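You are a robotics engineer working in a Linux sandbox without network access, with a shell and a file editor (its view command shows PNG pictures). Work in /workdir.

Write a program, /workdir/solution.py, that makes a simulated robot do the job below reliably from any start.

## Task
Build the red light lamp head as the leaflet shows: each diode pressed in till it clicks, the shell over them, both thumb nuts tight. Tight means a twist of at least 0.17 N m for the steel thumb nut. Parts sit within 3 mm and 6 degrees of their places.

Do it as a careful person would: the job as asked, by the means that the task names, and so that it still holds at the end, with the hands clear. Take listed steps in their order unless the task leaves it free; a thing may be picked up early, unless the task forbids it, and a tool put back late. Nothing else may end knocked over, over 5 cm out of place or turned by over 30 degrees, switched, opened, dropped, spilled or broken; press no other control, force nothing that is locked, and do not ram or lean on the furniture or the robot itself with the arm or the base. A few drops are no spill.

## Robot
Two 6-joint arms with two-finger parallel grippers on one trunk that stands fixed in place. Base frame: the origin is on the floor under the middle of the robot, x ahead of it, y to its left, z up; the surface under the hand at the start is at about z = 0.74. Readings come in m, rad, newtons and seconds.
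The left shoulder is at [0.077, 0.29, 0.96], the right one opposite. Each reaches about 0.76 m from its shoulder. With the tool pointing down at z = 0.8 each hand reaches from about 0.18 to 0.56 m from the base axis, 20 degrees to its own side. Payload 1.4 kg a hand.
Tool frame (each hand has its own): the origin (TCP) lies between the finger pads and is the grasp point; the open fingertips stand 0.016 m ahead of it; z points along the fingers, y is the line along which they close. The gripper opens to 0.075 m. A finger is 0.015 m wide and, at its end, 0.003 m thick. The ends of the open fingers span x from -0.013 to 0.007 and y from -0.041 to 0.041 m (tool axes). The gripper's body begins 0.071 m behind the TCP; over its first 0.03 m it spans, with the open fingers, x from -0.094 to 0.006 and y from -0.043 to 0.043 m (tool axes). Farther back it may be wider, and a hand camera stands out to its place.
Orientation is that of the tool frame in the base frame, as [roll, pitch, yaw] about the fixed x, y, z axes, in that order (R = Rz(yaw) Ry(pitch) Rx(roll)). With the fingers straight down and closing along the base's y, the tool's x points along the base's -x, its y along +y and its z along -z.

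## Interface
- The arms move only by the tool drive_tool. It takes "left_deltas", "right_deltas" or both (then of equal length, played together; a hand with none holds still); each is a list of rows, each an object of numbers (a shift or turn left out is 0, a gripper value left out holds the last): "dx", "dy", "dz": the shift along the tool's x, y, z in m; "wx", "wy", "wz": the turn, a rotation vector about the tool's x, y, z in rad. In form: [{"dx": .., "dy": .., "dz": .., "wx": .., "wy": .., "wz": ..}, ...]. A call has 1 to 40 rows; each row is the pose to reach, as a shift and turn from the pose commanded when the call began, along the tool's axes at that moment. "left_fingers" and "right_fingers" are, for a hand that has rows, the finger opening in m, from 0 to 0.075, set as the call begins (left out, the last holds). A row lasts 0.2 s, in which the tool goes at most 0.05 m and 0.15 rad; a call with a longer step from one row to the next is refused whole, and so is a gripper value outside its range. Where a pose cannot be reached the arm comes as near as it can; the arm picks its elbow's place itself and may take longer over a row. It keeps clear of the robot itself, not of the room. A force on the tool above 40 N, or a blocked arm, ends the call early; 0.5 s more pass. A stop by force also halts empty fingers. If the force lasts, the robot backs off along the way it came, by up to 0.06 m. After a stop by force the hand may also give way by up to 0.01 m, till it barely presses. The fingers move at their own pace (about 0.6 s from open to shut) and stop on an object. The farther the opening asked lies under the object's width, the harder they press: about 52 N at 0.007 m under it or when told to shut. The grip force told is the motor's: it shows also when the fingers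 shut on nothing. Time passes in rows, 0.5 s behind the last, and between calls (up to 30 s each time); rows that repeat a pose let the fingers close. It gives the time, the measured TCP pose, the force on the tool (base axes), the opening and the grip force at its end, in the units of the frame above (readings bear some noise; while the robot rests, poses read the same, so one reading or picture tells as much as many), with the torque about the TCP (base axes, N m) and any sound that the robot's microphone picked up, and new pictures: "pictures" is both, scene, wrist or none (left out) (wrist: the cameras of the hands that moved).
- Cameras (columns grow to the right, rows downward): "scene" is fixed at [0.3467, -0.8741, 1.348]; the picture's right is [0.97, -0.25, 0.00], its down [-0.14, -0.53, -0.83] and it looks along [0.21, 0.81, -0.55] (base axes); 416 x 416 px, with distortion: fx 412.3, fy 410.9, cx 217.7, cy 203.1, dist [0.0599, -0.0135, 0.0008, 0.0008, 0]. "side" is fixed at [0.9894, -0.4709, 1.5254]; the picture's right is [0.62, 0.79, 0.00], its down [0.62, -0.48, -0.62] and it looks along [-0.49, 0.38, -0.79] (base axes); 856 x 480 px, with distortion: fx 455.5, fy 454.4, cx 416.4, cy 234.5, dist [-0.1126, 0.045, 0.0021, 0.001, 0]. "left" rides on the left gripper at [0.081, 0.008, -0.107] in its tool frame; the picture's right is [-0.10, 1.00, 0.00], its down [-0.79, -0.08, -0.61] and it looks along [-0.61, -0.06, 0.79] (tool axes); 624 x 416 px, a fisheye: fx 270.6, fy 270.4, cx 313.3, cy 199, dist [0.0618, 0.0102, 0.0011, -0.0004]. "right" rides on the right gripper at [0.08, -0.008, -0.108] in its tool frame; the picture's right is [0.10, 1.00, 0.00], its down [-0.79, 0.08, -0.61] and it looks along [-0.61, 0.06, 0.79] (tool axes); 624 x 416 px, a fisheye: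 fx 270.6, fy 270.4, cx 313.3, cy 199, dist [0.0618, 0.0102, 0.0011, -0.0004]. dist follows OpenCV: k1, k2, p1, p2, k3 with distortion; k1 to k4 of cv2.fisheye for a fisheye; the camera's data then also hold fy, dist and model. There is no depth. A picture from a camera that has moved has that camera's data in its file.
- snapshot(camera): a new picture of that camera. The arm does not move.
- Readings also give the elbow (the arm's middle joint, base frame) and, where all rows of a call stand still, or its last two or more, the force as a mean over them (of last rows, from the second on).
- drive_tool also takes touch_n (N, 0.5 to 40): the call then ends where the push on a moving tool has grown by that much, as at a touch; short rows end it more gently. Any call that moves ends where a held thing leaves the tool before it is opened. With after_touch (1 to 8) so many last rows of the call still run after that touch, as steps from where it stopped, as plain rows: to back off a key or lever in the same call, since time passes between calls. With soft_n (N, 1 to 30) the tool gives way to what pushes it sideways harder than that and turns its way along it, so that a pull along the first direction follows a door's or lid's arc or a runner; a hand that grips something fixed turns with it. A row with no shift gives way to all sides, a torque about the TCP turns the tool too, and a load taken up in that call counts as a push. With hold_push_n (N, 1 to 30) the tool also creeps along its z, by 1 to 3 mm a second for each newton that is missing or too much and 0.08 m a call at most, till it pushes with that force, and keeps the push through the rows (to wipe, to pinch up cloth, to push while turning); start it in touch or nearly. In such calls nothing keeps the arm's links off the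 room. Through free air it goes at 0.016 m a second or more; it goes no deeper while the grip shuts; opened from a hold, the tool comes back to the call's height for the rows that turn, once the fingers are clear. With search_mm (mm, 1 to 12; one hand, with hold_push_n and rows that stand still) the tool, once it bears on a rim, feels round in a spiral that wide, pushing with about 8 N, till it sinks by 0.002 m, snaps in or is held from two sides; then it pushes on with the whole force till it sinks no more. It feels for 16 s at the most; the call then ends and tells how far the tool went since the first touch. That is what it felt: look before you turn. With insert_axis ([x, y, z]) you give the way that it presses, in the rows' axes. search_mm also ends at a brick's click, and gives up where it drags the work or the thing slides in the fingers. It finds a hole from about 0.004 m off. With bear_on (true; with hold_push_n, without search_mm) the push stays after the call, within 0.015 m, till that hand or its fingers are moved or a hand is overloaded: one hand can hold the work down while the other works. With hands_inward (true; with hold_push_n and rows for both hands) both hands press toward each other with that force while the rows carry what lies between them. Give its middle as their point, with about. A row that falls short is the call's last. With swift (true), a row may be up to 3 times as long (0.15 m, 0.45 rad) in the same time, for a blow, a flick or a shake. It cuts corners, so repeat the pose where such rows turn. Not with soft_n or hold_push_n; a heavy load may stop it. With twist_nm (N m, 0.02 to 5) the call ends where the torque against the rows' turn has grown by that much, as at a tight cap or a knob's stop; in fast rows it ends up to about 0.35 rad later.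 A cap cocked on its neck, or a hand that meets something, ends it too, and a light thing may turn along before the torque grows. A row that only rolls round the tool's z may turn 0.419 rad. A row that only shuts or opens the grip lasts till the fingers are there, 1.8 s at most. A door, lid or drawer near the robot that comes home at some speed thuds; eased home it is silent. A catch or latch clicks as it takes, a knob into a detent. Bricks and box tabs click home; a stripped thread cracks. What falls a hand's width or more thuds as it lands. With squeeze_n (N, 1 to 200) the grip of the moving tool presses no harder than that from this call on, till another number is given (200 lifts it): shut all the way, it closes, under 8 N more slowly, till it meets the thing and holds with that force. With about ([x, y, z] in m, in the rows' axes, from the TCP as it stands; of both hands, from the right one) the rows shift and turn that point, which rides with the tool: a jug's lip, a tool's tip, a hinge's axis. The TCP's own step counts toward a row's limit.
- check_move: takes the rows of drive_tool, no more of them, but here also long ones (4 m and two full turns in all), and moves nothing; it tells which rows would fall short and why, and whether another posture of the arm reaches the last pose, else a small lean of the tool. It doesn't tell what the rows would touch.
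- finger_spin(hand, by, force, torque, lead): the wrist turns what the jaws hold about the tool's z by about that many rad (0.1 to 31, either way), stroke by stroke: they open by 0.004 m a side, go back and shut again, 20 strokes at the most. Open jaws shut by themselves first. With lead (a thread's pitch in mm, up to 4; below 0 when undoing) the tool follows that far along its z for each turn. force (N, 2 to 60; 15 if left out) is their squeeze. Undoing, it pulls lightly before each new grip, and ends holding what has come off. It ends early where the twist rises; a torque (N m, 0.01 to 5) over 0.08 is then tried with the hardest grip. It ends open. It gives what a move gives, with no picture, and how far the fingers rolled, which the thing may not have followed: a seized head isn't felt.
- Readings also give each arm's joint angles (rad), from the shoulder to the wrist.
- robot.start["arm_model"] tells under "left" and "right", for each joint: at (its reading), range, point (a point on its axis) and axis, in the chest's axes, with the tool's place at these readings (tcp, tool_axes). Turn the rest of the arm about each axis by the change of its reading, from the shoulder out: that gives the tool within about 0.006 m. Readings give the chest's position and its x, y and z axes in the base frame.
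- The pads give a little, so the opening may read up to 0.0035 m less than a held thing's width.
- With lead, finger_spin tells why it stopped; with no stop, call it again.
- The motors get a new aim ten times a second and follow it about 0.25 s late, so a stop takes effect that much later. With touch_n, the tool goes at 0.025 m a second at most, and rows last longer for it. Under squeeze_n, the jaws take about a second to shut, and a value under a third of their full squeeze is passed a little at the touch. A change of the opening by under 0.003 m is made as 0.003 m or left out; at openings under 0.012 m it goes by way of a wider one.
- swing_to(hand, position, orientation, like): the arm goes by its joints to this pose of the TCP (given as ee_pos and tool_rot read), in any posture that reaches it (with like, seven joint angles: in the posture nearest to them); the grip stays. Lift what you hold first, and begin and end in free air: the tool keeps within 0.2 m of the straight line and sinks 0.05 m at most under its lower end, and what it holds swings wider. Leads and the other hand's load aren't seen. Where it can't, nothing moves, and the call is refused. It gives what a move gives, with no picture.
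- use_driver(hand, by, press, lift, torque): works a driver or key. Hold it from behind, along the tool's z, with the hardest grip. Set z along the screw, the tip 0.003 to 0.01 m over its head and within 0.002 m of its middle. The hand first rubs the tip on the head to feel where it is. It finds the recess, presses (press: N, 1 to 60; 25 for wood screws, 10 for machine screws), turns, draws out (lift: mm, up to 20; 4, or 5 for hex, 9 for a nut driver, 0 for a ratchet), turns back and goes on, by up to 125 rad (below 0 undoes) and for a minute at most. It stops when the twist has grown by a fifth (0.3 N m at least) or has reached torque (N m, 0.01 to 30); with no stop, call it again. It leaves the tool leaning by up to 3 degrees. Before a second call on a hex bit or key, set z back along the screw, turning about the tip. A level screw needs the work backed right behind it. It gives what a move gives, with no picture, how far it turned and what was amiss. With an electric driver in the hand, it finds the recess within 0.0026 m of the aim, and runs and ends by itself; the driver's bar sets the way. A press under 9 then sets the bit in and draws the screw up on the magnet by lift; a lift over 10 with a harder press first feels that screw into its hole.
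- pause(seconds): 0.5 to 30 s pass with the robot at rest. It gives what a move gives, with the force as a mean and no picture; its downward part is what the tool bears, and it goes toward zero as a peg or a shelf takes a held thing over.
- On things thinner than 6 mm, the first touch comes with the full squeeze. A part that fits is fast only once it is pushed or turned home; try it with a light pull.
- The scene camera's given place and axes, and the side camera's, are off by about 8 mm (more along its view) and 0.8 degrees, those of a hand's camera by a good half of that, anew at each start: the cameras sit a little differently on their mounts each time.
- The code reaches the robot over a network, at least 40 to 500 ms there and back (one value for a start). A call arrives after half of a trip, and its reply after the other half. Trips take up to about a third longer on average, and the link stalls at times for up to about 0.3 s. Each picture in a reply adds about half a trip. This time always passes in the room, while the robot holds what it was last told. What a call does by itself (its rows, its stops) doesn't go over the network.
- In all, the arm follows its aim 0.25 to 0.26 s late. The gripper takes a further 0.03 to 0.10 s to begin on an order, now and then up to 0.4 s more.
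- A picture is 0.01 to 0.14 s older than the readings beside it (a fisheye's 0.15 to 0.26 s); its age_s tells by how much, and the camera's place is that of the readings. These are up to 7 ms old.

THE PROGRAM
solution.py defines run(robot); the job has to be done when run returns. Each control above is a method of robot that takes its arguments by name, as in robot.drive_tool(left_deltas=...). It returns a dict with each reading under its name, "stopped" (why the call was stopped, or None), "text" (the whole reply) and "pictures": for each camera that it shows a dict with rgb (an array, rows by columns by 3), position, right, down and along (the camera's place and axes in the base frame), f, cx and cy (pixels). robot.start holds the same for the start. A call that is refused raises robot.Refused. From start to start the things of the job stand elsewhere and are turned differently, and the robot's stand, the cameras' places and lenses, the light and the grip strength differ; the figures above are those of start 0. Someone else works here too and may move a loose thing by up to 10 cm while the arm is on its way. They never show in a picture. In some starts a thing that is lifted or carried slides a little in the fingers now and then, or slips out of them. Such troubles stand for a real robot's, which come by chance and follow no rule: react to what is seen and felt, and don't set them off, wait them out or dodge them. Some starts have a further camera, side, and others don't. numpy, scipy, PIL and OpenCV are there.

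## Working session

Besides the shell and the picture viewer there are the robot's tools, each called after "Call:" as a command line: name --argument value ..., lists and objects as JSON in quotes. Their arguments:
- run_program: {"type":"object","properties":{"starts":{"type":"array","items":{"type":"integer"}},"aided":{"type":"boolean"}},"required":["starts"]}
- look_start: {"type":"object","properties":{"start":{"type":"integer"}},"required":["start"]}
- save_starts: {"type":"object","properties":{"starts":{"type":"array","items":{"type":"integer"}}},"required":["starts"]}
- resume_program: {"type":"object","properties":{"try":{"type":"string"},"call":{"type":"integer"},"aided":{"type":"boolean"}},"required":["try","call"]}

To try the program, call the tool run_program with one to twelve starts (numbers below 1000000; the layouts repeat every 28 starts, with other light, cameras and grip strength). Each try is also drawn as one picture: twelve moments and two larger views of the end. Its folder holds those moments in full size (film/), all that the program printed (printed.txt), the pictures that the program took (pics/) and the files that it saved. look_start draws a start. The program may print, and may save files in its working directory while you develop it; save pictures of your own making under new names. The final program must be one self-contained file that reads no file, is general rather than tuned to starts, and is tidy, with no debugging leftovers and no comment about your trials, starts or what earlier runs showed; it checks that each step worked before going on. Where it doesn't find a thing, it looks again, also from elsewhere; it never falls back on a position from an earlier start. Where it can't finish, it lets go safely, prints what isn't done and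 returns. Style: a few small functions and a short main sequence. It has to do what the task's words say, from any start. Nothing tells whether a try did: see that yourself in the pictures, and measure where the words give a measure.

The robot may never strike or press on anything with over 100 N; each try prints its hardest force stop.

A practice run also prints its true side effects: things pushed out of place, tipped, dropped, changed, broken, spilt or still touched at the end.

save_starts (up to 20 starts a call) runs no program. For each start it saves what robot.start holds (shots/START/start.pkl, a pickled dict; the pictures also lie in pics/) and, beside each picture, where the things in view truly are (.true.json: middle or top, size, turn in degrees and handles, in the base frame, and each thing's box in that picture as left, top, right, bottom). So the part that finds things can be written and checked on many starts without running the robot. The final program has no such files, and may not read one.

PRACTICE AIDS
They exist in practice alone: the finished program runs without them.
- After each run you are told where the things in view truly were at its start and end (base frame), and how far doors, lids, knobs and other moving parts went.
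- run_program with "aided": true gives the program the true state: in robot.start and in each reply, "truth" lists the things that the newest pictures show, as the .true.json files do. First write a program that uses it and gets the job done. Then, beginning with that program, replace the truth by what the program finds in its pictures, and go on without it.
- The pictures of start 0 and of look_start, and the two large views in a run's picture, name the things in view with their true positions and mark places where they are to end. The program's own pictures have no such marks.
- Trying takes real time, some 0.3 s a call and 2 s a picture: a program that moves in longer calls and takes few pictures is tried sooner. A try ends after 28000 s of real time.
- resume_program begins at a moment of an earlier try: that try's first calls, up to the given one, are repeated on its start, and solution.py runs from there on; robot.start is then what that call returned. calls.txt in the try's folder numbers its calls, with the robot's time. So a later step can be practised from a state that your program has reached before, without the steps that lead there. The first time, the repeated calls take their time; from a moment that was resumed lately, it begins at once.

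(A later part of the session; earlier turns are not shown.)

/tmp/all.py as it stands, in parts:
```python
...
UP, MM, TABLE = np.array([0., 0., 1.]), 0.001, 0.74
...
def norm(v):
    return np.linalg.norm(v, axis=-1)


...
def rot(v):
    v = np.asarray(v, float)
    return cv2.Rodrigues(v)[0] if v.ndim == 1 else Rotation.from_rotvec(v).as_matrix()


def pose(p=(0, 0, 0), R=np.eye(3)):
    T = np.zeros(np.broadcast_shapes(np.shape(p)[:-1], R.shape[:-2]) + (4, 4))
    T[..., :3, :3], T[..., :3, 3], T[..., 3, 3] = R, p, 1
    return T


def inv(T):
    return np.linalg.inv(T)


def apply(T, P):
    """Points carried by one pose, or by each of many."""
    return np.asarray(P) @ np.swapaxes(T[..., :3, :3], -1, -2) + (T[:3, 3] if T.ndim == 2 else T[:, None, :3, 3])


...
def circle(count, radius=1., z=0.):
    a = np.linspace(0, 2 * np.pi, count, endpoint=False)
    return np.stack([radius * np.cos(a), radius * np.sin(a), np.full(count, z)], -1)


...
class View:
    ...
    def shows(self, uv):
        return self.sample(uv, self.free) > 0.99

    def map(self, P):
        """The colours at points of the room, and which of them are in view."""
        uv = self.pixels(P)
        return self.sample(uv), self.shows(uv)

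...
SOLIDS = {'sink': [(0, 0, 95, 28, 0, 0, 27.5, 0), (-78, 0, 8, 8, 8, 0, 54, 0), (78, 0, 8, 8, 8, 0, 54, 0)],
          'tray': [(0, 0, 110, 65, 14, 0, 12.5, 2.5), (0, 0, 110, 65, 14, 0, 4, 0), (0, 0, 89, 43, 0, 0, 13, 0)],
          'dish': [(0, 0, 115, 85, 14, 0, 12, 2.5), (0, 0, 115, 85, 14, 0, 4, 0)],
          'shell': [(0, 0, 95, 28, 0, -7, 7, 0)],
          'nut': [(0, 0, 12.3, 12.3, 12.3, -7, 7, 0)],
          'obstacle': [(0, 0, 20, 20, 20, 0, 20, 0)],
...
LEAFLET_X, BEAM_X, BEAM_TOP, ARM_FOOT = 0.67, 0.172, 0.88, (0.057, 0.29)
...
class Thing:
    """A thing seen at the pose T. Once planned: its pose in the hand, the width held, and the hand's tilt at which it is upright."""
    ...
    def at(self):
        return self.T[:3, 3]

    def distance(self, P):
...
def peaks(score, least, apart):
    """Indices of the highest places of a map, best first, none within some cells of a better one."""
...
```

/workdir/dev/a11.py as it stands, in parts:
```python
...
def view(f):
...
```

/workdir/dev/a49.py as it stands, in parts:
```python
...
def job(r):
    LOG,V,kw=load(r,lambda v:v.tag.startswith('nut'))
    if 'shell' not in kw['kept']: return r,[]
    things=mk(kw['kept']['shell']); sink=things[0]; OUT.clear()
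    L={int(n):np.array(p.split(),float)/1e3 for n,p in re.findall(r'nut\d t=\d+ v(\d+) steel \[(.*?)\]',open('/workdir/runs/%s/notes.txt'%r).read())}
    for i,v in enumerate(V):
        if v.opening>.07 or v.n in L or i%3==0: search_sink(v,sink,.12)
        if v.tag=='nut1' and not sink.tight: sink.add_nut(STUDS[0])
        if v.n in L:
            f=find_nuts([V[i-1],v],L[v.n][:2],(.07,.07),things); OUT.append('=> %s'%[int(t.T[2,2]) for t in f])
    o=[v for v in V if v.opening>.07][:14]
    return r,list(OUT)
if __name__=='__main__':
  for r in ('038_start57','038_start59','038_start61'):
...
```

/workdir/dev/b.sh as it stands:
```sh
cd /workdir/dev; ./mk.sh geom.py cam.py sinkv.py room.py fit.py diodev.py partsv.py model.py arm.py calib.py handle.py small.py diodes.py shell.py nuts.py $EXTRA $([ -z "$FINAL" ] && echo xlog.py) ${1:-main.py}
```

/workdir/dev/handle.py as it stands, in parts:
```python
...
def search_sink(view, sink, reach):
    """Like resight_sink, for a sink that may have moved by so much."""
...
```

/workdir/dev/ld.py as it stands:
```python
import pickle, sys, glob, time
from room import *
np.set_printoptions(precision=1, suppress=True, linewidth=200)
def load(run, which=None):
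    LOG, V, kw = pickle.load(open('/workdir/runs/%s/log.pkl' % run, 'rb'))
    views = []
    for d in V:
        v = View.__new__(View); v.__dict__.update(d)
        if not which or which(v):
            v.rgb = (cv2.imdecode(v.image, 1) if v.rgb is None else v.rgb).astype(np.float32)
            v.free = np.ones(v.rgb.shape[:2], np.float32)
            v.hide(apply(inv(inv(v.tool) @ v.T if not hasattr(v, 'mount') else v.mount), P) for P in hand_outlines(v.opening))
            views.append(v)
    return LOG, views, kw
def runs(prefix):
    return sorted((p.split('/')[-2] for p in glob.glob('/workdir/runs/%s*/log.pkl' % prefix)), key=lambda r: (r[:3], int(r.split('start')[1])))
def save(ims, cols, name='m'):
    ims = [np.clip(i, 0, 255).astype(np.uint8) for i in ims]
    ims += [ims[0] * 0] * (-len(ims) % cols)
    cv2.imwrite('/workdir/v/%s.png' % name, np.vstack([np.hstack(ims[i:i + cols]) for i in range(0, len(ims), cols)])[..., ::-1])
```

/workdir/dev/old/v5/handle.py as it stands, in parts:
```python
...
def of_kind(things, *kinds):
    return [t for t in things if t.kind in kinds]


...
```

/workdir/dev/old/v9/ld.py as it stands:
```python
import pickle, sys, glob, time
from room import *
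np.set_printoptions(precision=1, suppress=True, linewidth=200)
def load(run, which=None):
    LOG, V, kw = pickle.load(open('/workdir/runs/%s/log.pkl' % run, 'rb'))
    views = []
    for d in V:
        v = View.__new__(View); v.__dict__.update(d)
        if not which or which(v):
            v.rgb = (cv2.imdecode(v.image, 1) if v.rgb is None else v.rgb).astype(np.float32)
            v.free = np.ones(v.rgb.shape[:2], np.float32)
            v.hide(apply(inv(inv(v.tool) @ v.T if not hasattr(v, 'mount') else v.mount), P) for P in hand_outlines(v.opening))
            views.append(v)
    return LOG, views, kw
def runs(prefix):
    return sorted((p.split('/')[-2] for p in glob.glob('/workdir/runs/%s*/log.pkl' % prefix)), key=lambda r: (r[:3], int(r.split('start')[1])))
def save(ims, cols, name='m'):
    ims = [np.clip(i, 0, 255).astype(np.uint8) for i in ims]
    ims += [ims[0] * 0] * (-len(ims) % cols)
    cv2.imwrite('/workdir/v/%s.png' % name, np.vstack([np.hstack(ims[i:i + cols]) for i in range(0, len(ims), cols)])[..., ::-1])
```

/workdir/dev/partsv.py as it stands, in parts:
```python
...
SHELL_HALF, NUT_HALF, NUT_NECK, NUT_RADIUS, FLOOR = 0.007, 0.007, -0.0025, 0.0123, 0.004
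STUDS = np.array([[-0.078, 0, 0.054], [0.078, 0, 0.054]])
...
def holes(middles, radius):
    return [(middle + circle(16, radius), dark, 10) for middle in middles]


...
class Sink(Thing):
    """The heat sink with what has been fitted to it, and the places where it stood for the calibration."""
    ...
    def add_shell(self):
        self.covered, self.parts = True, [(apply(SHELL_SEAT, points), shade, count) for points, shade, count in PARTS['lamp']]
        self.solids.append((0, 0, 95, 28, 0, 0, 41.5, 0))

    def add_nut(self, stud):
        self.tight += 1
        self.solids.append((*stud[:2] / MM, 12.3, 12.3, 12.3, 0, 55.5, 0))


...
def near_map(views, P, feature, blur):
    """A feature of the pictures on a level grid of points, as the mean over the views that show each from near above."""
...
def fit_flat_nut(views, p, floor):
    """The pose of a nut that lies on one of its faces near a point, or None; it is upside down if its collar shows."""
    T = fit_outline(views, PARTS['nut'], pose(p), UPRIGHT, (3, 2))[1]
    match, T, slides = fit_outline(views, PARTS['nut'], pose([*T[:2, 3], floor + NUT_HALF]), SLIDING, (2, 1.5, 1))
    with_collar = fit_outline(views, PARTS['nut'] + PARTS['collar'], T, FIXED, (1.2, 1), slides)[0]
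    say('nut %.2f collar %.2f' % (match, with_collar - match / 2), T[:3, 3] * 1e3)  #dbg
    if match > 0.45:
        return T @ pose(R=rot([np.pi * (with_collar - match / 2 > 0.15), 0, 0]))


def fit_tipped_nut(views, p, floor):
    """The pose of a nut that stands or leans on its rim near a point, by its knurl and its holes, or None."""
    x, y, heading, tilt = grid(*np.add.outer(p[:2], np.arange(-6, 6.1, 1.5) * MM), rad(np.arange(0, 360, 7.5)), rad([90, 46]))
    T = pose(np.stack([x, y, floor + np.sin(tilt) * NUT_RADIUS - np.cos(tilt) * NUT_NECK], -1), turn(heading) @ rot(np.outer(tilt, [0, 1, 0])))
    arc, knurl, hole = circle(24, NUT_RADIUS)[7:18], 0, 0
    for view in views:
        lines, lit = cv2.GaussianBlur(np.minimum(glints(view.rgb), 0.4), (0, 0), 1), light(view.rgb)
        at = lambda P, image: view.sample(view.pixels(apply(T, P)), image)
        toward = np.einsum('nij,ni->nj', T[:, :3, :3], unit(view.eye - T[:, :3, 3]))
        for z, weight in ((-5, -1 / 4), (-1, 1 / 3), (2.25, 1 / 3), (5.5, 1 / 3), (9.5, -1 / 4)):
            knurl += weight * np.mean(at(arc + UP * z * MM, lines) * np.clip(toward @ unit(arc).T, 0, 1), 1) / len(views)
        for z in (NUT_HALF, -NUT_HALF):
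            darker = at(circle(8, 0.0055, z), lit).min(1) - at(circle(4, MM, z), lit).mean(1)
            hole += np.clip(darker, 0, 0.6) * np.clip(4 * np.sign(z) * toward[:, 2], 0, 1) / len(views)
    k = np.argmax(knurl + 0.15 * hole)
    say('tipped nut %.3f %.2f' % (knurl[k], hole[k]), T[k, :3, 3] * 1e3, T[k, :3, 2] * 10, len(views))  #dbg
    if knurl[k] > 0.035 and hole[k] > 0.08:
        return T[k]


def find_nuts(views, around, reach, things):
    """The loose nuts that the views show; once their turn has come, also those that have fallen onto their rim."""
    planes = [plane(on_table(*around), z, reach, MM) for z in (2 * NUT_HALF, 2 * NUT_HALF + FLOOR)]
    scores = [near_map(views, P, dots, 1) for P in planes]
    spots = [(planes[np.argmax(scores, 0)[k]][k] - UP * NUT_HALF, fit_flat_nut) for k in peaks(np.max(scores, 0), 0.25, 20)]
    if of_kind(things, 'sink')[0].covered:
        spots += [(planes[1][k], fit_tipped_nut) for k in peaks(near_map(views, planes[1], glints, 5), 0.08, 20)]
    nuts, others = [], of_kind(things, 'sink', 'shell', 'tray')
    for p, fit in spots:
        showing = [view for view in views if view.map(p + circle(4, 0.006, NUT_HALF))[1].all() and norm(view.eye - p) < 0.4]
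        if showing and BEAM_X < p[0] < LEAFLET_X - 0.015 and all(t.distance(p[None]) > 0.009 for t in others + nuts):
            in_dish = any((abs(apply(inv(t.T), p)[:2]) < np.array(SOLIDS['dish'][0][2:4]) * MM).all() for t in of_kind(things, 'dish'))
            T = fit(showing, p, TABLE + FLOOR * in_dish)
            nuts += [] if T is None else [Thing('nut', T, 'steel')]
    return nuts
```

```bash
cd /workdir/dev && cat room.py geom.py cam.py
```

```text
from sinkv import *

# ---------------------------------------------------------------- the things and the hand as solids

# Each solid in mm: middle (x, y), half length, half width, corner radius, foot, top, wall (0: full).
SOLIDS = {'sink': [(0, 0, 95, 28, 0, 0, 27.5, 0), (-78, 0, 8, 8, 8, 0, 54, 0), (78, 0, 8, 8, 8, 0, 54, 0)],
          'tray': [(0, 0, 110, 65, 14, 0, 12.5, 2.5), (0, 0, 110, 65, 14, 0, 4, 0), (0, 0, 89, 43, 0, 0, 13, 0)],
          'dish': [(0, 0, 115, 85, 14, 0, 12, 2.5), (0, 0, 115, 85, 14, 0, 4, 0)],
          'shell': [(0, 0, 95, 28, 0, -7, 7, 0)],
          'nut': [(0, 0, 12.3, 12.3, 12.3, -7, 7, 0)],
          'obstacle': [(0, 0, 20, 20, 20, 0, 20, 0)],
          'diode': [(0, 0, 8, 8, 8, -5.5, 12, 0), (0, 0, 3.5, 3.5, 3.5, -12.5, 0, 0)]}
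LEAFLET_X, BEAM_X, BEAM_TOP, ARM_FOOT = 0.67, 0.172, 0.88, (0.057, 0.29)
TIP, OPEN = 0.016, 0.075
# A finger's sections in mm: z, where it ends toward -x, and its thickness. Toward +x it ends at FINGER_BACK.
FINGER = np.array([(16, -4.7, 2.7), (13, -7.4, 3.2), (9, -11, 4), (4, -15.6, 4.8), (-2, -21, 6), (-8, -26.5, 7),
                   (-20, -37, 12.5), (-34, -50, 18.5), (-47, -62, 24), (-61, -75, 26)]) * MM
FINGER_BACK = 0.0065
BODY = np.array([(x, y, z) for x, z in [(-50, -55), (-64, -54), (-79, -54), (-93, -53), (-93, -68), (-94, -84), (-94, -100)]
                 for y in np.linspace(-45, 45, 9)] + [(x, y, z) for x, z in [(88, -88), (110, -125)] for y in (-25, 0, 25)]) * MM
# The wrist's motor, from the wrist's hub along its axis.
HOUSING = np.concatenate([circle(10, 0.04, along) for along in (0.06, 0.085, 0.11)])[:, ::-1]


def finger_points(opening):
    return np.array([(x, s * (opening / 2 + y), z) for z, end, thick in FINGER for x in np.linspace(end, FINGER_BACK, 5)
                     for y in (0, thick) for s in (-1, 1)])


def hand_points(opening):
    return np.r_[finger_points(opening), BODY]


def hand_outlines(opening):
    """The outlines of the fingers and of the gripper's body as the hand's camera sees them."""
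    finger = np.array([(FINGER_BACK, thick, z) for z, _, thick in FINGER] + [(end, 0, z) for z, end, _ in FINGER[::-1]]
                      + [(FINGER_BACK, 0, TIP)]) + [0, opening / 2, 0]
    half = max(0.044, opening / 2 + 0.026)
    return [finger, finger * [1, -1, 1], np.c_[[FINGER_BACK] * 4, [-half, half, half, -half], [-0.06, -0.06, -0.14, -0.14]]]


class Thing:
    """A thing seen at the pose T. Once planned: its pose in the hand, the width held, and the hand's tilt at which it is upright."""

    def __init__(self, kind, T, colour=None, match=1):
        self.kind, self.T, self.colour, self.match, self.solids, self.tries = kind, T, colour, match, list(SOLIDS[kind]), 0
        self.grasp = self.width = self.tilt = None

    @property
    def at(self):
        return self.T[:3, 3]

    def distance(self, P):
        x, y, z = (apply(inv(self.T), P) / MM).T
        nearest = np.inf
        for x0, y0, length, width, radius, foot, top, wall in self.solids:
            a, b = abs(x - x0) - length + radius, abs(y - y0) - width + radius
            a = np.hypot(np.maximum(a, 0), np.maximum(b, 0)) + np.minimum(np.maximum(a, b), 0) - radius
            a, b = abs(a + wall / 2) - wall / 2 if wall else a, np.maximum(z - top, foot - z)
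            nearest = np.minimum(nearest, np.hypot(np.maximum(a, 0), np.maximum(b, 0)) + np.minimum(np.maximum(a, b), 0))
        return nearest * MM

    def corners(self, count=24):
        """Points round the foot and the top of its solids, in its own frame."""
        around = circle(count) @ turn(np.pi / count)
        return np.concatenate([np.sign(around) * [length - radius, width - radius, 0] + around * radius + [x, y, z]
                               for x, y, length, width, radius, foot, top, _ in self.solids for z in (foot, top)]) * MM


def of_kind(things, *kinds):
    return [t for t in things if t.kind in kinds]


def clearance(things, poses, points, enough=0.03):
    """How near the points, carried by each of the poses, come to the table, the leaflet, the robot and the things."""
    P = apply(poses, points)
    x, y, z = np.moveaxis(P, -1, 0)
    robot = np.minimum(np.maximum(x - BEAM_X, z - BEAM_TOP), np.hypot(x - ARM_FOOT[0], abs(y) - ARM_FOOT[1]) - 0.08)
    gaps = np.minimum(np.minimum(z - TABLE, LEAFLET_X + 0.25 * (z - TABLE) - x), robot)
    for thing in things:
        low, high = (f(apply(thing.T, thing.corners(8)), 0) for f in (np.min, np.max))
        near = (P[..., 2] < high[2] + enough) & (abs(P[..., :2] - (low + high)[:2] / 2) < (high - low)[:2] / 2 + enough).all(-1)
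        gaps[near] = np.minimum(gaps[near], thing.distance(P[near]))
    return np.minimum(gaps.min(-1), enough)
"""Builds the red light lamp head: diodes into the heat sink, the shell over them, both thumb nuts tight."""
import cv2
import numpy as np
from scipy.spatial.transform import Rotation

rad = np.radians
UP, MM, TABLE = np.array([0., 0., 1.]), 0.001, 0.74


class Stuck(Exception):
    """The job cannot go on."""


# ---------------------------------------------------------------- poses and fitting

def norm(v):
    return np.linalg.norm(v, axis=-1)


def unit(v):
    return np.asarray(v) / (norm(v)[..., None] + 1e-12)


def rot(v):
    v = np.asarray(v, float)
    return cv2.Rodrigues(v)[0] if v.ndim == 1 else Rotation.from_rotvec(v).as_matrix()


def pose(p=(0, 0, 0), R=np.eye(3)):
    T = np.zeros(np.broadcast_shapes(np.shape(p)[:-1], R.shape[:-2]) + (4, 4))
    T[..., :3, :3], T[..., :3, 3], T[..., 3, 3] = R, p, 1
    return T


def inv(T):
    return np.linalg.inv(T)


def apply(T, P):
    """Points carried by one pose, or by each of many."""
    return np.asarray(P) @ np.swapaxes(T[..., :3, :3], -1, -2) + (T[:3, 3] if T.ndim == 2 else T[:, None, :3, 3])


def shifted(T, v):
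    return pose(T[..., :3, 3] + v, T[..., :3, :3])


def twist(x):
    return pose(x[:3], rot(x[3:6]))


def untwist(T):
    return np.r_[T[:3, 3], Rotation.from_matrix(T[:3, :3]).as_rotvec()]


def turn(angle):
    return rot(np.multiply.outer(angle, UP))


def facing(heading, tilt=0.):
    """Tool axes with the camera behind the fingers along the heading; a tilt swings the fingers ahead."""
    return turn(heading) @ rot(np.multiply.outer(tilt, [0, -1, 0])) @ np.diag([-1., 1, -1])


def on_table(x, y, yaw=0.):
    return pose(np.stack([x, y, np.full_like(x, TABLE, float)], -1), turn(yaw))


def yaw_of(T):
    return np.arctan2(T[..., 1, 0], T[..., 0, 0])


def grid(*values):
    """All combinations of the values, as one flat array for each."""
    return [a.ravel() for a in np.meshgrid(*values, indexing='ij')]


def circle(count, radius=1., z=0.):
    a = np.linspace(0, 2 * np.pi, count, endpoint=False)
    return np.stack([radius * np.cos(a), radius * np.sin(a), np.full(count, z)], -1)


def peak(values):
    """Index of the largest value along the last axis, refined between samples."""
    k = np.clip(values.argmax(-1), 1, values.shape[-1] - 2)
    a, b, c = (np.take_along_axis(values, (k + d)[..., None], -1)[..., 0] for d in (-1, 0, 1))
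    return k + np.clip(0.5 * (a - c) / np.minimum(a - 2 * b + c, -1e-9), -1, 1)


def gauss_newton(miss, x, steps, soft):
    """Least squares from x; misses beyond soft count less. Gives the solution, the misses and their slopes."""
    x = np.array(x, float)
    for _ in range(steps):
        r = miss(x)
        w = 1 / np.sqrt(1 + (r / soft) ** 2)
        J = np.stack([(miss(x + 1e-5 * e) - r) / 1e-5 for e in np.eye(len(x))], -1) * w[:, None]
        x -= np.linalg.lstsq(J, r * w, rcond=None)[0]
    return x, miss(x), J
from geom import *

# ---------------------------------------------------------------- pictures

class View:
    """A picture with its lens, the camera's pose T, and the pixels that the robot's own hand leaves free."""

    def __init__(self, pic):
        self.rgb = np.asarray(pic['rgb'], np.float32)
        self.free = np.ones(self.rgb.shape[:2], np.float32)
        self.f, self.c = np.array([pic['f'], pic['fy']]), np.array([pic['cx'], pic['cy']])
        self.dist, self.fisheye = np.asarray(pic['dist'], float), pic['model'] == 'fisheye'
        axes = np.array([pic['right'], pic['down'], pic['along']]).T
        self.T = pose(pic['position'], Rotation.from_matrix(axes).as_matrix())

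    @property
    def eye(self):
        return self.T[:3, 3]

    def lens(self, P):
        """Pixels of points given in the camera's frame."""
        k = self.dist
        if self.fisheye:
            r = norm(P[..., :2]) + 1e-12
            t = np.arctan2(r, P[..., 2])
            s = t * t
            xy = P[..., :2] * (t * (1 + s * (k[0] + s * (k[1] + s * (k[2] + s * k[3])))) / r)[..., None]
        else:
            x, y = np.moveaxis(np.clip(P[..., :2] / np.maximum(P[..., 2:], 1e-3), -1.5, 1.5), -1, 0)
            s = x * x + y * y
            g = 1 + s * (k[0] + s * (k[1] + s * k[4])) + 2 * k[2] * y + 2 * k[3] * x
            xy = np.stack([x * g + k[3] * s, y * g + k[2] * s], -1)
        return xy * self.f + self.c

    def pixels(self, P):
        return self.lens((P - self.eye) @ self.T[:3, :3])

    def sample(self, uv, image=None):
        """Values of the picture, or of an image of its size, at these pixels."""
        image = self.rgb if image is None else image
        flat = np.asarray(uv, np.float32).reshape(-1, uv.shape[-2], 2)
        return cv2.remap(image, flat, None, cv2.INTER_LINEAR).reshape(uv.shape[:-1] + image.shape[2:])

    def shows(self, uv):
        return self.sample(uv, self.free) > 0.99

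    def map(self, P):
        """The colours at points of the room, and which of them are in view."""
        uv = self.pixels(P)
        return self.sample(uv), self.shows(uv)

    def hide(self, outlines):
        """Marks the dark corners, and what lies within outlines given in the camera's frame, as not in view."""
        self.free = cv2.circle(self.free * 0, tuple(map(int, self.c)), 290, 1, -1)
        for P in outlines:
            P = np.concatenate([np.linspace(a, b, 8) for a, b in zip(P, np.roll(P, -1, 0))])
            cv2.fillPoly(self.free, [self.lens(P).round().astype(np.int32)], 0)
        self.free = cv2.erode(self.free, np.ones((7, 7)))


def plane(frame, z, half, step):
    """A grid of points at the height z of a frame."""
    X, Y = np.meshgrid(*(np.arange(-round(h / step), round(h / step) + 1) * step for h in half))
    return apply(frame, np.stack([X, Y, np.full_like(X, z)], -1))


def mean_map(views, P, feature):
    """A feature of the pictures at a grid of points, as the mean over the views that show each."""
    maps = [view.map(P) for view in views]
    return (sum(feature(rgb) * seen for rgb, seen in maps) / (sum(seen for _, seen in maps) + 0.01)).astype(np.float32)


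def find_rectangle(views, feature, half, z, around, reach):
    """How well and where a rectangle at the height z shows as a patch of a feature, within reach of a place."""
    step, margin, best = 4 * MM, 0.02, (-np.inf, 0, 0, 0)
    P = plane(on_table(*around), z, np.add(reach, 0.12), step)
    image, within = mean_map(views, P, feature), (abs(P[..., :2] - around) <= reach).all(-1)
    for yaw in rad(np.arange(-90, 90, 3)):
        beyond = (abs(plane(pose(R=turn(-yaw)), 0, [norm(half + margin)] * 2, step)[..., :2]) - half).max(-1)
        inner, outer = beyond < 0, abs(beyond - margin / 2) < margin / 2
        score = cv2.filter2D(image, -1, inner / inner.sum() - 0.7 * outer / outer.sum(), borderType=cv2.BORDER_CONSTANT) * within
        best = max(best, (score.max(), *P.reshape(-1, 3)[score.argmax(), :2], yaw))
    return best[0], on_table(*best[1:])


def nearer_twin(T, like):
    """Of a pose and the same turned half round, the one that lies more like another."""
    return T if T[:3, 0] @ like[:3, 0] > 0 else T @ pose(R=turn(np.pi))
```

```bash
cd /workdir/dev && mkdir -p old/v10 && cp *.py old/v10/ && python3 - <<'E'
s=open('partsv.py').read()
s=s.replace('''    """The pose of a nut that lies on one of its faces near a point, or None; it is upside down if its collar shows."""''','''    """How well and where a nut shows lying on one of its faces near a point; it is upside down if its collar shows."""''')
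s=s.replace('''    if match > 0.45:
        return T @ pose(R=rot([np.pi * (with_collar - match / 2 > 0.15), 0, 0]))
''','''    return match, T @ pose(R=rot([np.pi * (with_collar - match / 2 > 0.15), 0, 0]))
''')
s=s.replace('''    """The pose of a nut that stands or leans on its rim near a point, by its knurl and its holes, or None."""''','''    """How well and where a nut shows standing or leaning on its rim near a point, by its knurl and its holes."""''')
s=s.replace('''    if knurl[k] > 0.035 and hole[k] > 0.08:
        return T[k]
''','''    return knurl[k], T[k]
''')
a=s.index("    spots = [(planes[np.argmax")
s=s[:a]+'''    flat = [planes[np.argmax(scores, 0)[k]][k] - UP * NUT_HALF for k in peaks(np.max(scores, 0), 0.25, 20)]
    sink, nuts, others = of_kind(things, 'sink')[0], [], of_kind(things, 'sink', 'shell', 'tray')
    tipped = [planes[1][k] for k in peaks(near_map(views, planes[1], glints, 5), 0.045, 20)] if sink.covered else []
    for spots, fit, least in ((flat, fit_flat_nut, 0.65), (tipped, fit_tipped_nut, 0.033), (flat, fit_flat_nut, 0.45)):
        for p in spots:
            showing = [view for view in views if view.map(p + circle(4, 0.006, NUT_HALF))[1].all() and norm(view.eye - p) < 0.4
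                       and sink.distance(np.linspace(p, view.eye, 80)).min() > 0.008]
            if showing and BEAM_X + 0.015 < p[0] < LEAFLET_X - 0.015 and all(t.distance(p[None]) > 0.009 for t in others + nuts):
                in_dish = any((abs(apply(inv(t.T), p)[:2]) < np.array(SOLIDS['dish'][0][2:4]) * MM).all() for t in of_kind(things, 'dish'))
                match, T = fit(showing, p, TABLE + FLOOR * in_dish)
                nuts += [Thing('nut', T, 'steel')] * int(match > least)
    return nuts
'''
open('partsv.py','w').write(s)
E
cat > a51.py <<'E'
from ld import *
import builtins; OUT=[]; builtins.say=lambda *a:OUT.append(' '.join(map(str,a)))
from handle import *
import re
from multiprocessing import Pool
np.set_printoptions(precision=0)
def mk(kept):
    sink=Sink(); sink.T=np.array(kept['sink']); sink.filled=list(range(8)); sink.add_shell()
    return [sink]+[Thing(k,np.array(T),c) for k,T,c in kept['things'] if k in('tray','dish')]
def rep(f,vs,around,reach):
    tr={}
    for v in vs:
        for t in v.truth or []:
            if t['name'].endswith('nut') and t['centre'][2]<.77 and (abs(np.array(t['centre'][:2])-around)<np.array(reach)-.02).all(): tr[tuple(np.round(np.array(t['centre'][:2])/.01))]=t
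    o=[]; tr=list(tr.values())
    for n in f:
        m=[t for t in tr if norm(np.array(t['centre'][:2])-n.at[:2])<.022]
        tilt=np.degrees(np.arccos(n.T[2,2]))
        if not m: o.append('FALSE %s %.0f'%(n.at*1e3,tilt))
        elif abs(tilt-abs(m[0]['tilt']))>20: o.append('WRONG %.0f/%s'%(tilt,m[0]['tilt']))
        else: o.append('ok%.0f'%tilt)
    for t in tr:
        if not any(norm(np.array(t['centre'][:2])-n.at[:2])<.022 for n in f): o.append('MISSED %s %s'%(t['centre'],t['tilt']))
    bad=any(x[0]!='o' for x in o)
    return ' '.join(o)+(' <<'+' | '.join(OUT)+'>>' if bad else '')
def job(r):
    LOG,V,kw=load(r,lambda v:v.tag.startswith(('nut','upset')))
    if 'shell' not in kw['kept']: return r,[]
    things=mk(kw['kept']['shell']); sink=things[0]; res=[]
    txt=open('/workdir/runs/%s/notes.txt'%r).read()
    L={int(n):np.array(p.split(),float)/1e3 for n,p in re.findall(r'(?:nut|upset)\d t=\d+ v(\d+) steel \[(.*?)\]',txt)}
    S=[t for t in map(float,re.findall(r'survey t=(\d+)',txt)) if t>V[0].clock]
    ends={max(v.n for v in V if v.clock<=t+1):t for t in S}
    for i,v in enumerate(V):
        if v.opening>.07 or v.n in L or i%3==0: search_sink(v,sink,.12)
        if v.tag=='nut1' and not sink.tight: sink.add_nut(STUDS[0])
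        OUT.clear()
        if v.n in L:
            vs=[V[i-1],v]; res.append('I '+rep(find_nuts(vs,L[v.n][:2],(.07,.07),things),vs,L[v.n][:2],(.07,.07)))
        if v.n in ends:
            vs=V[max(i-11,0):i+1]; res.append('S '+rep(find_nuts(vs,(.42,-.09),(.25,.48),things),vs,(.42,-.09),(.25,.48)))
    return r,res
if __name__=='__main__':
  for r,o in Pool(2).imap(job,sum((runs(a) for a in sys.argv[1:]),[])): print(r,' ; '.join(o),flush=True)
E
timeout 570 python3 a51.py 039 2>&1 | cut -c1-1500
```

```text
039_start17 I ok0 ; I ok0 ; I FALSE [ 538. -304.  751.] 0 <<nut 0.99 collar 0.03 [ 538. -304.  751.] | tipped nut 0.018 0.00 [ 573. -341.  756.] [ -0. -10.   0.] 2 | tipped nut 0.014 0.00 [ 522. -339.  756.] [ -0. -10.   0.] 2 | tipped nut 0.014 0.00 [ 548. -340.  756.] [ -0. -10.   0.] 2>> ; I FALSE [ 341. -140.  747.] 0 FALSE [ 302. -198.  747.] 180 FALSE [ 296. -107.  751.] 46 FALSE [309. -85. 751.] 46 FALSE [ 291. -125.  751.] 46 <<nut 0.98 collar 0.02 [ 341. -140.  747.] | nut 0.98 collar 0.34 [ 302. -198.  747.] | tipped nut 0.051 0.59 [ 296. -107.  751.] [4. 6. 7.] 1 | tipped nut 0.044 0.60 [309. -85. 751.] [-7. -3.  7.] 1 | tipped nut 0.035 0.00 [ 291. -125.  751.] [-5.  5.  7.] 2>> ; S FALSE [ 302. -200.  747.] 180 FALSE [ 318. -298.  752.] 90 FALSE [ 612. -296.  755.] 46 <<nut 0.93 collar 0.33 [ 302. -200.  747.] | tipped nut 0.066 0.05 [ 318. -298.  752.] [ 7. -7.  0.] 6 | tipped nut 0.032 0.00 [ 614. -264.  755.] [ 7. -2.  7.] 2 | tipped nut 0.034 0.00 [ 612. -296.  755.] [ 7. -1.  7.] 2>> ; I FALSE [ 302. -198.  747.] 180 <<nut 0.98 collar 0.24 [ 302. -198.  747.]>> ; I ok90 FALSE [ 320. -300.  752.] 90 <<nut 0.58 collar 0.13 [ 314. -292.  747.] | tipped nut 0.081 0.44 [ 324. -239.  752.] [ -3. -10.   0.] 2 | tipped nut 0.047 0.41 [ 320. -300.  752.]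 [-6.  8.  0.] 1>> ; I ok0 ; I ok0 FALSE [ 288. -148.  752.] 90 <<nut 0.97 collar 0.02 [ 299. -200.  747.] | tipped nut 0.037 0.00 [ 288. -148.  752.] [-7.  7.  0.] 1>> ; S ok90 ; I ok90 ; I ok0
039_start18 I ok0 ; I ok0 ; I FALSE [ 540. -362.  751.] 0 FALSE [ 470. -387.  755.] 46 <<nut 0.96 collar 0.01 [ 540. -362.  751.] | tipped nut 0.033 0.00 [ 470. -387.  755.] [-0. -7.  7.] 1 | tipped nut 0.019 0.00 [ 607. -286.  755.] [7. 0. 7.] 2>> ; I FALSE [ 341. -160.  747.] 0 FALSE [ 321. -220.  747.] 180 <<nut 0.93 collar 0.01 [ 341. -160.  747.] | nut 0.97 collar 0.32 [ 321. -220.  747.]>> ; S FALSE [ 321. -221.  747.] 180 FALSE [ 376. -180.  752.] 90 <<nut 0.91 collar 0.31 [ 321. -221.  747.] | tipped nut 0.056 0.17 [ 376. -180.  752.] [ 0. 10.  0.] 6>> ; I FALSE [ 321. -220.  747.] 180 FALSE [ 376. -180.  752.] 90 <<nut 0.95 collar 0.34 [ 321. -220.  747.] | tipped nut 0.076 0.60 [ 376. -180.  752.] [ 1. 10.  0.] 2>> ; I FALSE [ 279. -160.  747.] 0 FALSE [ 321. -219.  747.] 180 <<nut 0.96 collar 0.02 [ 279. -160.  747.] | nut 0.94 collar 0.35 [ 321. -219.  747.]>> ; I FALSE [ 340. -159.  747.] 0 FALSE [ 320. -219.  747.] 180 <<nut 0.96 collar 0.01 [ 340. -159.  747.] | nut 0.98 collar 0.30 [ 320. -219.  747.] | tipped nut 0.002 0.13 [ 386. -233.  752.] [10. -3.  0.] 1>> ; I FALSE [ 321. -220.  747.] 180 <<nut 0.97 collar 0.31 [ 321. -220.  747.] | tipped nut 0.014 0.08 [ 385. -244.  755.] [7. 2. 7.] 2>> ; I ok90 ; I ok0
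039_start20 I ok0 ; I ok0 ; I ok180 ; I ok90 ; I ok0 ; S ok0 MISSED [0.316, -0.257, 0.752] 90 <<nut 0.87 collar 0.01 [ 572. -105.  747.] | tipped nut 0.032 0.06 [ 325. -252.  751.] [-2.  7.  7.] 5 | tipped nut 0.033 0.07 [188. 360. 751.] [-4. -6.  7.] 1 | tipped nut 0.030 0.05 [190. 332. 751.] [-7.  0.  7.] 1>> ; I ok0 ; I ok0 FALSE [ 320. -256.  752.] 90 <<nut 0.94 collar 0.03 [ 321. -199.  747.] | tipped nut 0.033 0.21 [ 320. -256.  752.] [4. 9. 0.] 2>> ; S WRONG 46/90 <<tipped nut 0.045 0.00 [ 318. -262.  751.] [-4. -6.  7.] 5>> ; S ok90 FALSE [185.  73. 751.] 46 <<tipped nut 0.036 0.10 [ 318. -254.  752.] [6. 8. 0.] 3 | tipped nut 0.045 0.00 [185.  73. 751.] [-7.  2.  7.] 1>> ; S ok90 ; S ok90 ; S MISSED [0.316, -0.257, 0.752] 90 <<tipped nut 0.027 0.05 [ 321. -262.  752.] [4. 9. 0.] 6>> ; S WRONG 46/90 <<tipped nut 0.043 0.03 [ 322. -256.  751.] [0. 7. 7.] 4 | tipped nut 0.026 0.00 [185.   7. 751.] [-7. -1.  7.] 2>> ; S ok90 ; S ok90 ; S FALSE [ 269. -121.  751.] 46 MISSED [0.316, -0.257, 0.752] 90 <<tipped nut 0.032 0.09 [ 321. -262.  752.] [5. 9. 0.] 6 | tipped nut 0.043 0.00 [ 269. -121.  751.] [-4.  6.  7.] 3 | tipped nut 0.031 0.00 [196. 349. 751.] [-7.  1.  7.] 2>> ; S FALSE [285. -32. 751.] 46 ok90 <<tipped nut 0.034 0.60 [285. -32. 751.] [4. 6. 7.] 1 | tipped nut 0.034 0.09 [ 318. -261.  752.] [ 0. 10.  0.] 4>> ; S MISSED [0.316, -0.257, 0.752] 90 <<tipped nut 0.028 0.06 [ 319. -256.  752.] [5. 9. 0.] 5>> ; S ok90 ; S ok90 ; S ok90 ; S ok90 ; S ok90 ; S MISSED [0
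039_start21 I ok0 ; I ok0 ; I ok0 FALSE [ 601. -334.  755.] 46 <<nut 0.92 collar -0.13 [ 581. -328.  751.] | tipped nut 0.034 0.00 [ 601. -334.  755.] [ 7. -2.  7.] 2 | tipped nut 0.028 0.00 [ 610. -311.  755.] [ 7. -2.  7.] 2>> ; I ok0 FALSE [ 303. -199.  747.] 180 <<nut 0.97 collar 0.02 [ 358. -160.  747.] | nut 0.96 collar 0.32 [ 303. -199.  747.] | tipped nut 0.008 0.09 [ 401. -180.  755.] [-3.  7.  7.] 2>> ; S ok180 ok90 FALSE [ 605. -216.  756.] 90 <<nut 0.95 collar 0.33 [ 304. -199.  747.] | nut 0.03 collar 0.07 [347. -73. 747.] | tipped nut 0.069 0.19 [360. -82. 752.] [ 8. -6.  0.] 3 | tipped nut 0.047 0.00 [ 605. -216.  756.] [ 3. 10.  0.] 1 | tipped nut 0.024 0.00 [ 549. -204.  756.] [ 1. 10.  0.] 2>> ; I ok90 ; I ok0 FALSE [ 303. -198.  747.] 180 <<nut 0.98 collar 0.02 [ 359. -161.  747.] | nut 0.98 collar 0.30 [ 303. -198.  747.] | tipped nut 0.003 0.10 [ 398. -184.  755.] [-7. -2.  7.] 2>> ; I ok180 ; I ok90 ; I ok0
039_start22 I ok0 ; I ok0 ; I FALSE [ 437. -359.  751.] 0 FALSE [ 384. -307.  756.] 90 <<nut 0.94 collar 0.01 [ 437. -359.  751.] | tipped nut 0.030 0.00 [ 383. -344.  756.] [-10.  -1.   0.] 2 | tipped nut 0.032 0.00 [ 382. -355.  756.] [-10.   1.   0.] 2 | tipped nut 0.028 0.00 [ 382. -324.  756.] [-10.   1.   0.] 2 | tipped nut 0.037 0.00 [ 384. -307.  756.] [10. -1.  0.] 1>> ; I FALSE [ 300. -260.  747.] 0 FALSE [ 322. -197.  747.] 180 <<nut 0.97 collar 0.04 [ 300. -260.  747.] | nut 0.89 collar 0.27 [ 322. -197.  747.]>> ; S FALSE [ 322. -197.  747.] 180 FALSE [ 383. -181.  752.] 90 FALSE [ 382. -260.  756.] 90 FALSE [ 386. -388.  756.] 90 FALSE [ 567. -412.  755.] 46 <<nut 0.85 collar 0.28 [ 322. -197.  747.] | tipped nut 0.046 0.17 [ 383. -181.  752.] [ 3. 10.  0.] 5 | tipped nut 0.046 0.00 [ 382. -260.  756.] [-10.   3.   0.] 2 | tipped nut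 0.036 0.00 [ 386. -388.  756.] [-10.   1.   0.] 2 | tipped nut 0.037 0.00 [ 567. -412.  755.] [ 2. -7.  7.] 1>> ; I FALSE [ 322. -197.  747.] 180 FALSE [ 383. -177.  752.] 90 <<nut 0.96 collar 0.30 [ 322. -197.  747.] | tipped nut 0.068 0.31 [ 383. -177.  752.] [-4. -9.  0.] 2>> ; I ok90 FALSE [ 382. -179.  752.] 90 <<tipped nut 0.062 0.30 [ 324. -218.  752.] [ -1. -10.   0.] 2 | tipped nut 0.069 0.20 [ 382. -179.  752.] [ 1. 10.  0.] 2 | tipped nut 0.005 0.11 [ 396. -251.  756.] [10. -1.  0.] 2>> ; I ok0 FALSE [ 378. -178.  752.] 90 <<nut 0.92 collar 0.05 [ 302. -179.  747.] | tipped nut 0.042 0.24 [ 378. -178.  752.] [-1. 10.  0.]
039_start25 I ok0 FALSE [ 594. -318.  755.] 46 <<nut 0.92 collar -0.00 [ 586. -258.  747.] | tipped nut 0.041 0.00 [ 594. -318.  755.] [7. 0. 7.] 1 | tipped nut 0.028 0.00 [ 594. -302.  755.] [7. 0. 7.] 2>> ; I ok0 ; I ok0 ; I FALSE [ 587. -259.  747.] 0 <<nut 0.91 collar -0.02 [ 587. -259.  747.] | tipped nut 0.030 0.00 [ 600. -309.  755.] [7. 0. 7.] 2 | tipped nut 0.024 0.00 [ 600. -323.  755.] [7. 0. 7.] 2>> ; I FALSE [ 300. -260.  747.] 0 FALSE [ 320. -199.  747.] 180 <<nut 0.98 collar 0.02 [ 300. -260.  747.] | nut 0.95 collar 0.26 [ 320. -199.  747.] | tipped nut 0.001 0.18 [ 370. -335.  751.] [-6. -4.  7.] 1 | tipped nut 0.000 0.22 [ 372. -306.  751.] [-6.  4.  7.] 1>> ; S FALSE [ 320. -199.  747.] 180 FALSE [ 377. -239.  752.] 90 FALSE [313. -90. 751.] 46 FALSE [ 596. -337.  756.] 90 <<nut 0.93 collar 0.33 [ 320. -199.  747.] | tipped nut 0.067 0.21 [ 377. -239.  752.] [5. 9. 0.] 3 | tipped nut 0.087 0.00 [313. -90. 751.] [-6.  4.  7.] 2 | tipped nut 0.058 0.00 [ 596. -337.  756.] [10.  0.  0.] 1 | tipped nut 0.021 0.00 [ 380. -335.  756.] [-10.   0.   0.] 3>> ; I FALSE [ 321. -199.  747.] 180 FALSE [ 375. -238.  752.] 90 <<nut 0.95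 collar 0.35 [ 321. -199.  747.] | tipped nut 0.064 0.00 [ 375. -238.  752.] [6. 8. 0.] 2>> ; I ok90 FALSE [ 378. -236.  752.] 90 <<tipped nut 0.064 0.47 [ 337. -180.  752.] [ -3. -10.   0.] 2 | tipped nut 0.095 0.00 [ 378. -236.  752.] [-6. -8.  0.] 1 | tipped nut 0.003 0.22 [ 310. -143.  751.] [-7. -3.  7.] 2>> ; I ok0 FALSE [ 376. -238. 
039_start26 I ok0 ; I ok0 ; I ok0 ; I ok0 FALSE [ 320. -200.  747.] 180 <<nut 0.93 collar 0.02 [ 379. -182.  747.] | nut 0.84 collar 0.27 [ 320. -200.  747.]>> ; S ok180 ok90 FALSE [ 623. -278.  752.] 90 FALSE [ 620. -310.  756.] 90 <<nut 0.87 collar 0.26 [ 320. -200.  747.] | tipped nut 0.047 0.12 [ 379. -102.  752.] [ 7. -7.  0.] 6 | tipped nut 0.043 0.00 [ 623. -278.  752.] [10. -1.  0.] 1 | tipped nut 0.047 0.00 [ 620. -310.  756.] [10. -1.  0.] 1>> ; I ok90 FALSE [310. -98. 751.] 46 <<nut 0.53 collar 0.04 [ 386. -110.  747.] | tipped nut 0.051 0.30 [ 378. -104.  752.] [ 7. -7.  0.] 2 | tipped nut 0.053 0.00 [310. -98. 751.] [-5.  5.  7.] 1>> ; S ok180 FALSE [ 616. -394.  755.] 46 MISSED [0.198, -0.048, 0.747] 180 <<nut 0.83 collar 0.25 [ 320. -200.  747.] | tipped nut 0.026 0.07 [214. -50. 751.] [-4. -6.  7.] 2 | tipped nut 0.039 0.00 [ 616. -394.  755.] [ 7. -1.  7.] 1>> ; I ok180 ; I ok90 ; I ok0 ; S ok180 ; I ok180 FALSE [254. -50. 752.] 90 <<nut 0.82 collar 0.18 [203. -47. 747.] | tipped nut 0.050 0.00 [254. -50. 752.] [ 7. -7.  0.] 1>> ; I ok90 ; I ok0
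039_start27 I ok0 ; I ok0 ; I ok0 ; I ok0 FALSE [ 302. -199.  747.] 180 <<nut 0.98 collar 0.02 [ 361. -220.  747.] | nut 0.95 collar 0.42 [ 302. -199.  747.]>> ; S ok180 ok90 ; I ok180 FALSE [ 358. -219.  752.] 90 <<nut 0.97 collar 0.30 [ 302. -199.  747.] | nut 0.36 collar 0.08 [ 358. -209.  747.] | tipped nut 0.067 0.60 [ 358. -219.  752.] [ 3. 10.  0.] 2>> ; I FALSE [ 357. -221.  752.] 90 ok90 <<nut 0.33 collar 0.05 [ 303. -290.  747.] | nut 0.43 collar 0.15 [ 356. -227.  747.] | tipped nut 0.086 0.60 [ 357. -221.  752.] [ 1. 10.  0.] 1 | tipped nut 0.068 0.30 [ 299. -281.  752.] [-5.  9.  0.] 2>> ; I ok0 FALSE [ 360. -221.  752.] 90 <<nut 0.98 collar 0.02 [ 300. -180.  747.] | nut 0.37 collar 0.10 [ 358. -212.  747.] | tipped nut 0.067 0.59 [ 360. -221.  752.] [4. 9. 0.] 1>> ; I ok90 ; I ok0
039_start44 I ok0 ; I ok0 ; I ok0 ; I ok0 FALSE [ 302. -198.  747.] 180 <<nut 0.93 collar 0.02 [ 360. -159.  747.] | nut 0.98 collar 0.26 [ 302. -198.  747.]>> ; S ok180 ok90 ; I ok180 FALSE [ 299. -142.  752.] 90 <<nut 0.97 collar 0.35 [ 303. -198.  747.] | tipped nut 0.064 0.00 [ 299. -142.  752.] [10.  1.  0.] 1>> ; I ok90 ; I ok0 ; I ok90 ; I ok0 FALSE [ 283. -129.  752.] 90 <<nut 0.95 collar 0.02 [ 299. -200.  747.] | tipped nut 0.042 0.60 [ 283. -129.  752.] [7. 7. 0.] 1 | tipped nut 0.020 0.60 [ 276. -141.  751.] [-5. -5.  7.] 1>>
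039_start56 I ok0 ; I ok0 FALSE [ 286. -137.  751.] 46 <<nut 0.97 collar 0.01 [ 321. -199.  747.] | tipped nut 0.064 0.49 [ 286. -137.  751.] [-7. -1.  7.] 1>> ; I ok0 ; I ok0 FALSE [ 300. -220.  747.] 180 FALSE [ 299. -200.  751.] 46 <<nut 0.95 collar 0.01 [ 341. -163.  747.] | nut 0.99 collar 0.43 [ 300. -220.  747.] | tipped nut 0.044 0.00 [ 299. -200.  751.] [-1. -7.  7.] 1>> ; S ok180 ok90 ; I ok180 FALSE [ 361. -242.  752.] 90 <<nut 0.97 collar 0.37 [ 300. -220.  747.] | nut 0.43 collar 0.15 [ 357. -248.  747.] | tipped nut 0.078 0.30 [ 361. -242.  752.] [6. 8. 0.] 2>> ; I FALSE [ 363. -235.  752.] 90 ok90 FALSE [ 295. -136.  751.] 46 <<nut 0.58 collar 0.17 [ 292. -136.  747.] | tipped nut 0.083 0.00 [ 363. -235.  752.] [-5. -9.  0.] 2 | tipped nut 0.080 0.32 [ 358. -180.  752.] [ -3. -10.   0.] 2 | tipped nut 0.053 0.00 [ 295. -136.  751.] [-6.  4.  7.] 2>> ; I ok0 FALSE [ 362. -241.  752.] 90 <<nut 0.92 collar 0.03 [ 301. -199.  747.] | tipped nut 0.108 0.00 [ 362. -241.  752.] [5. 9. 0.] 1>> ; I ok90 ; I ok0
```

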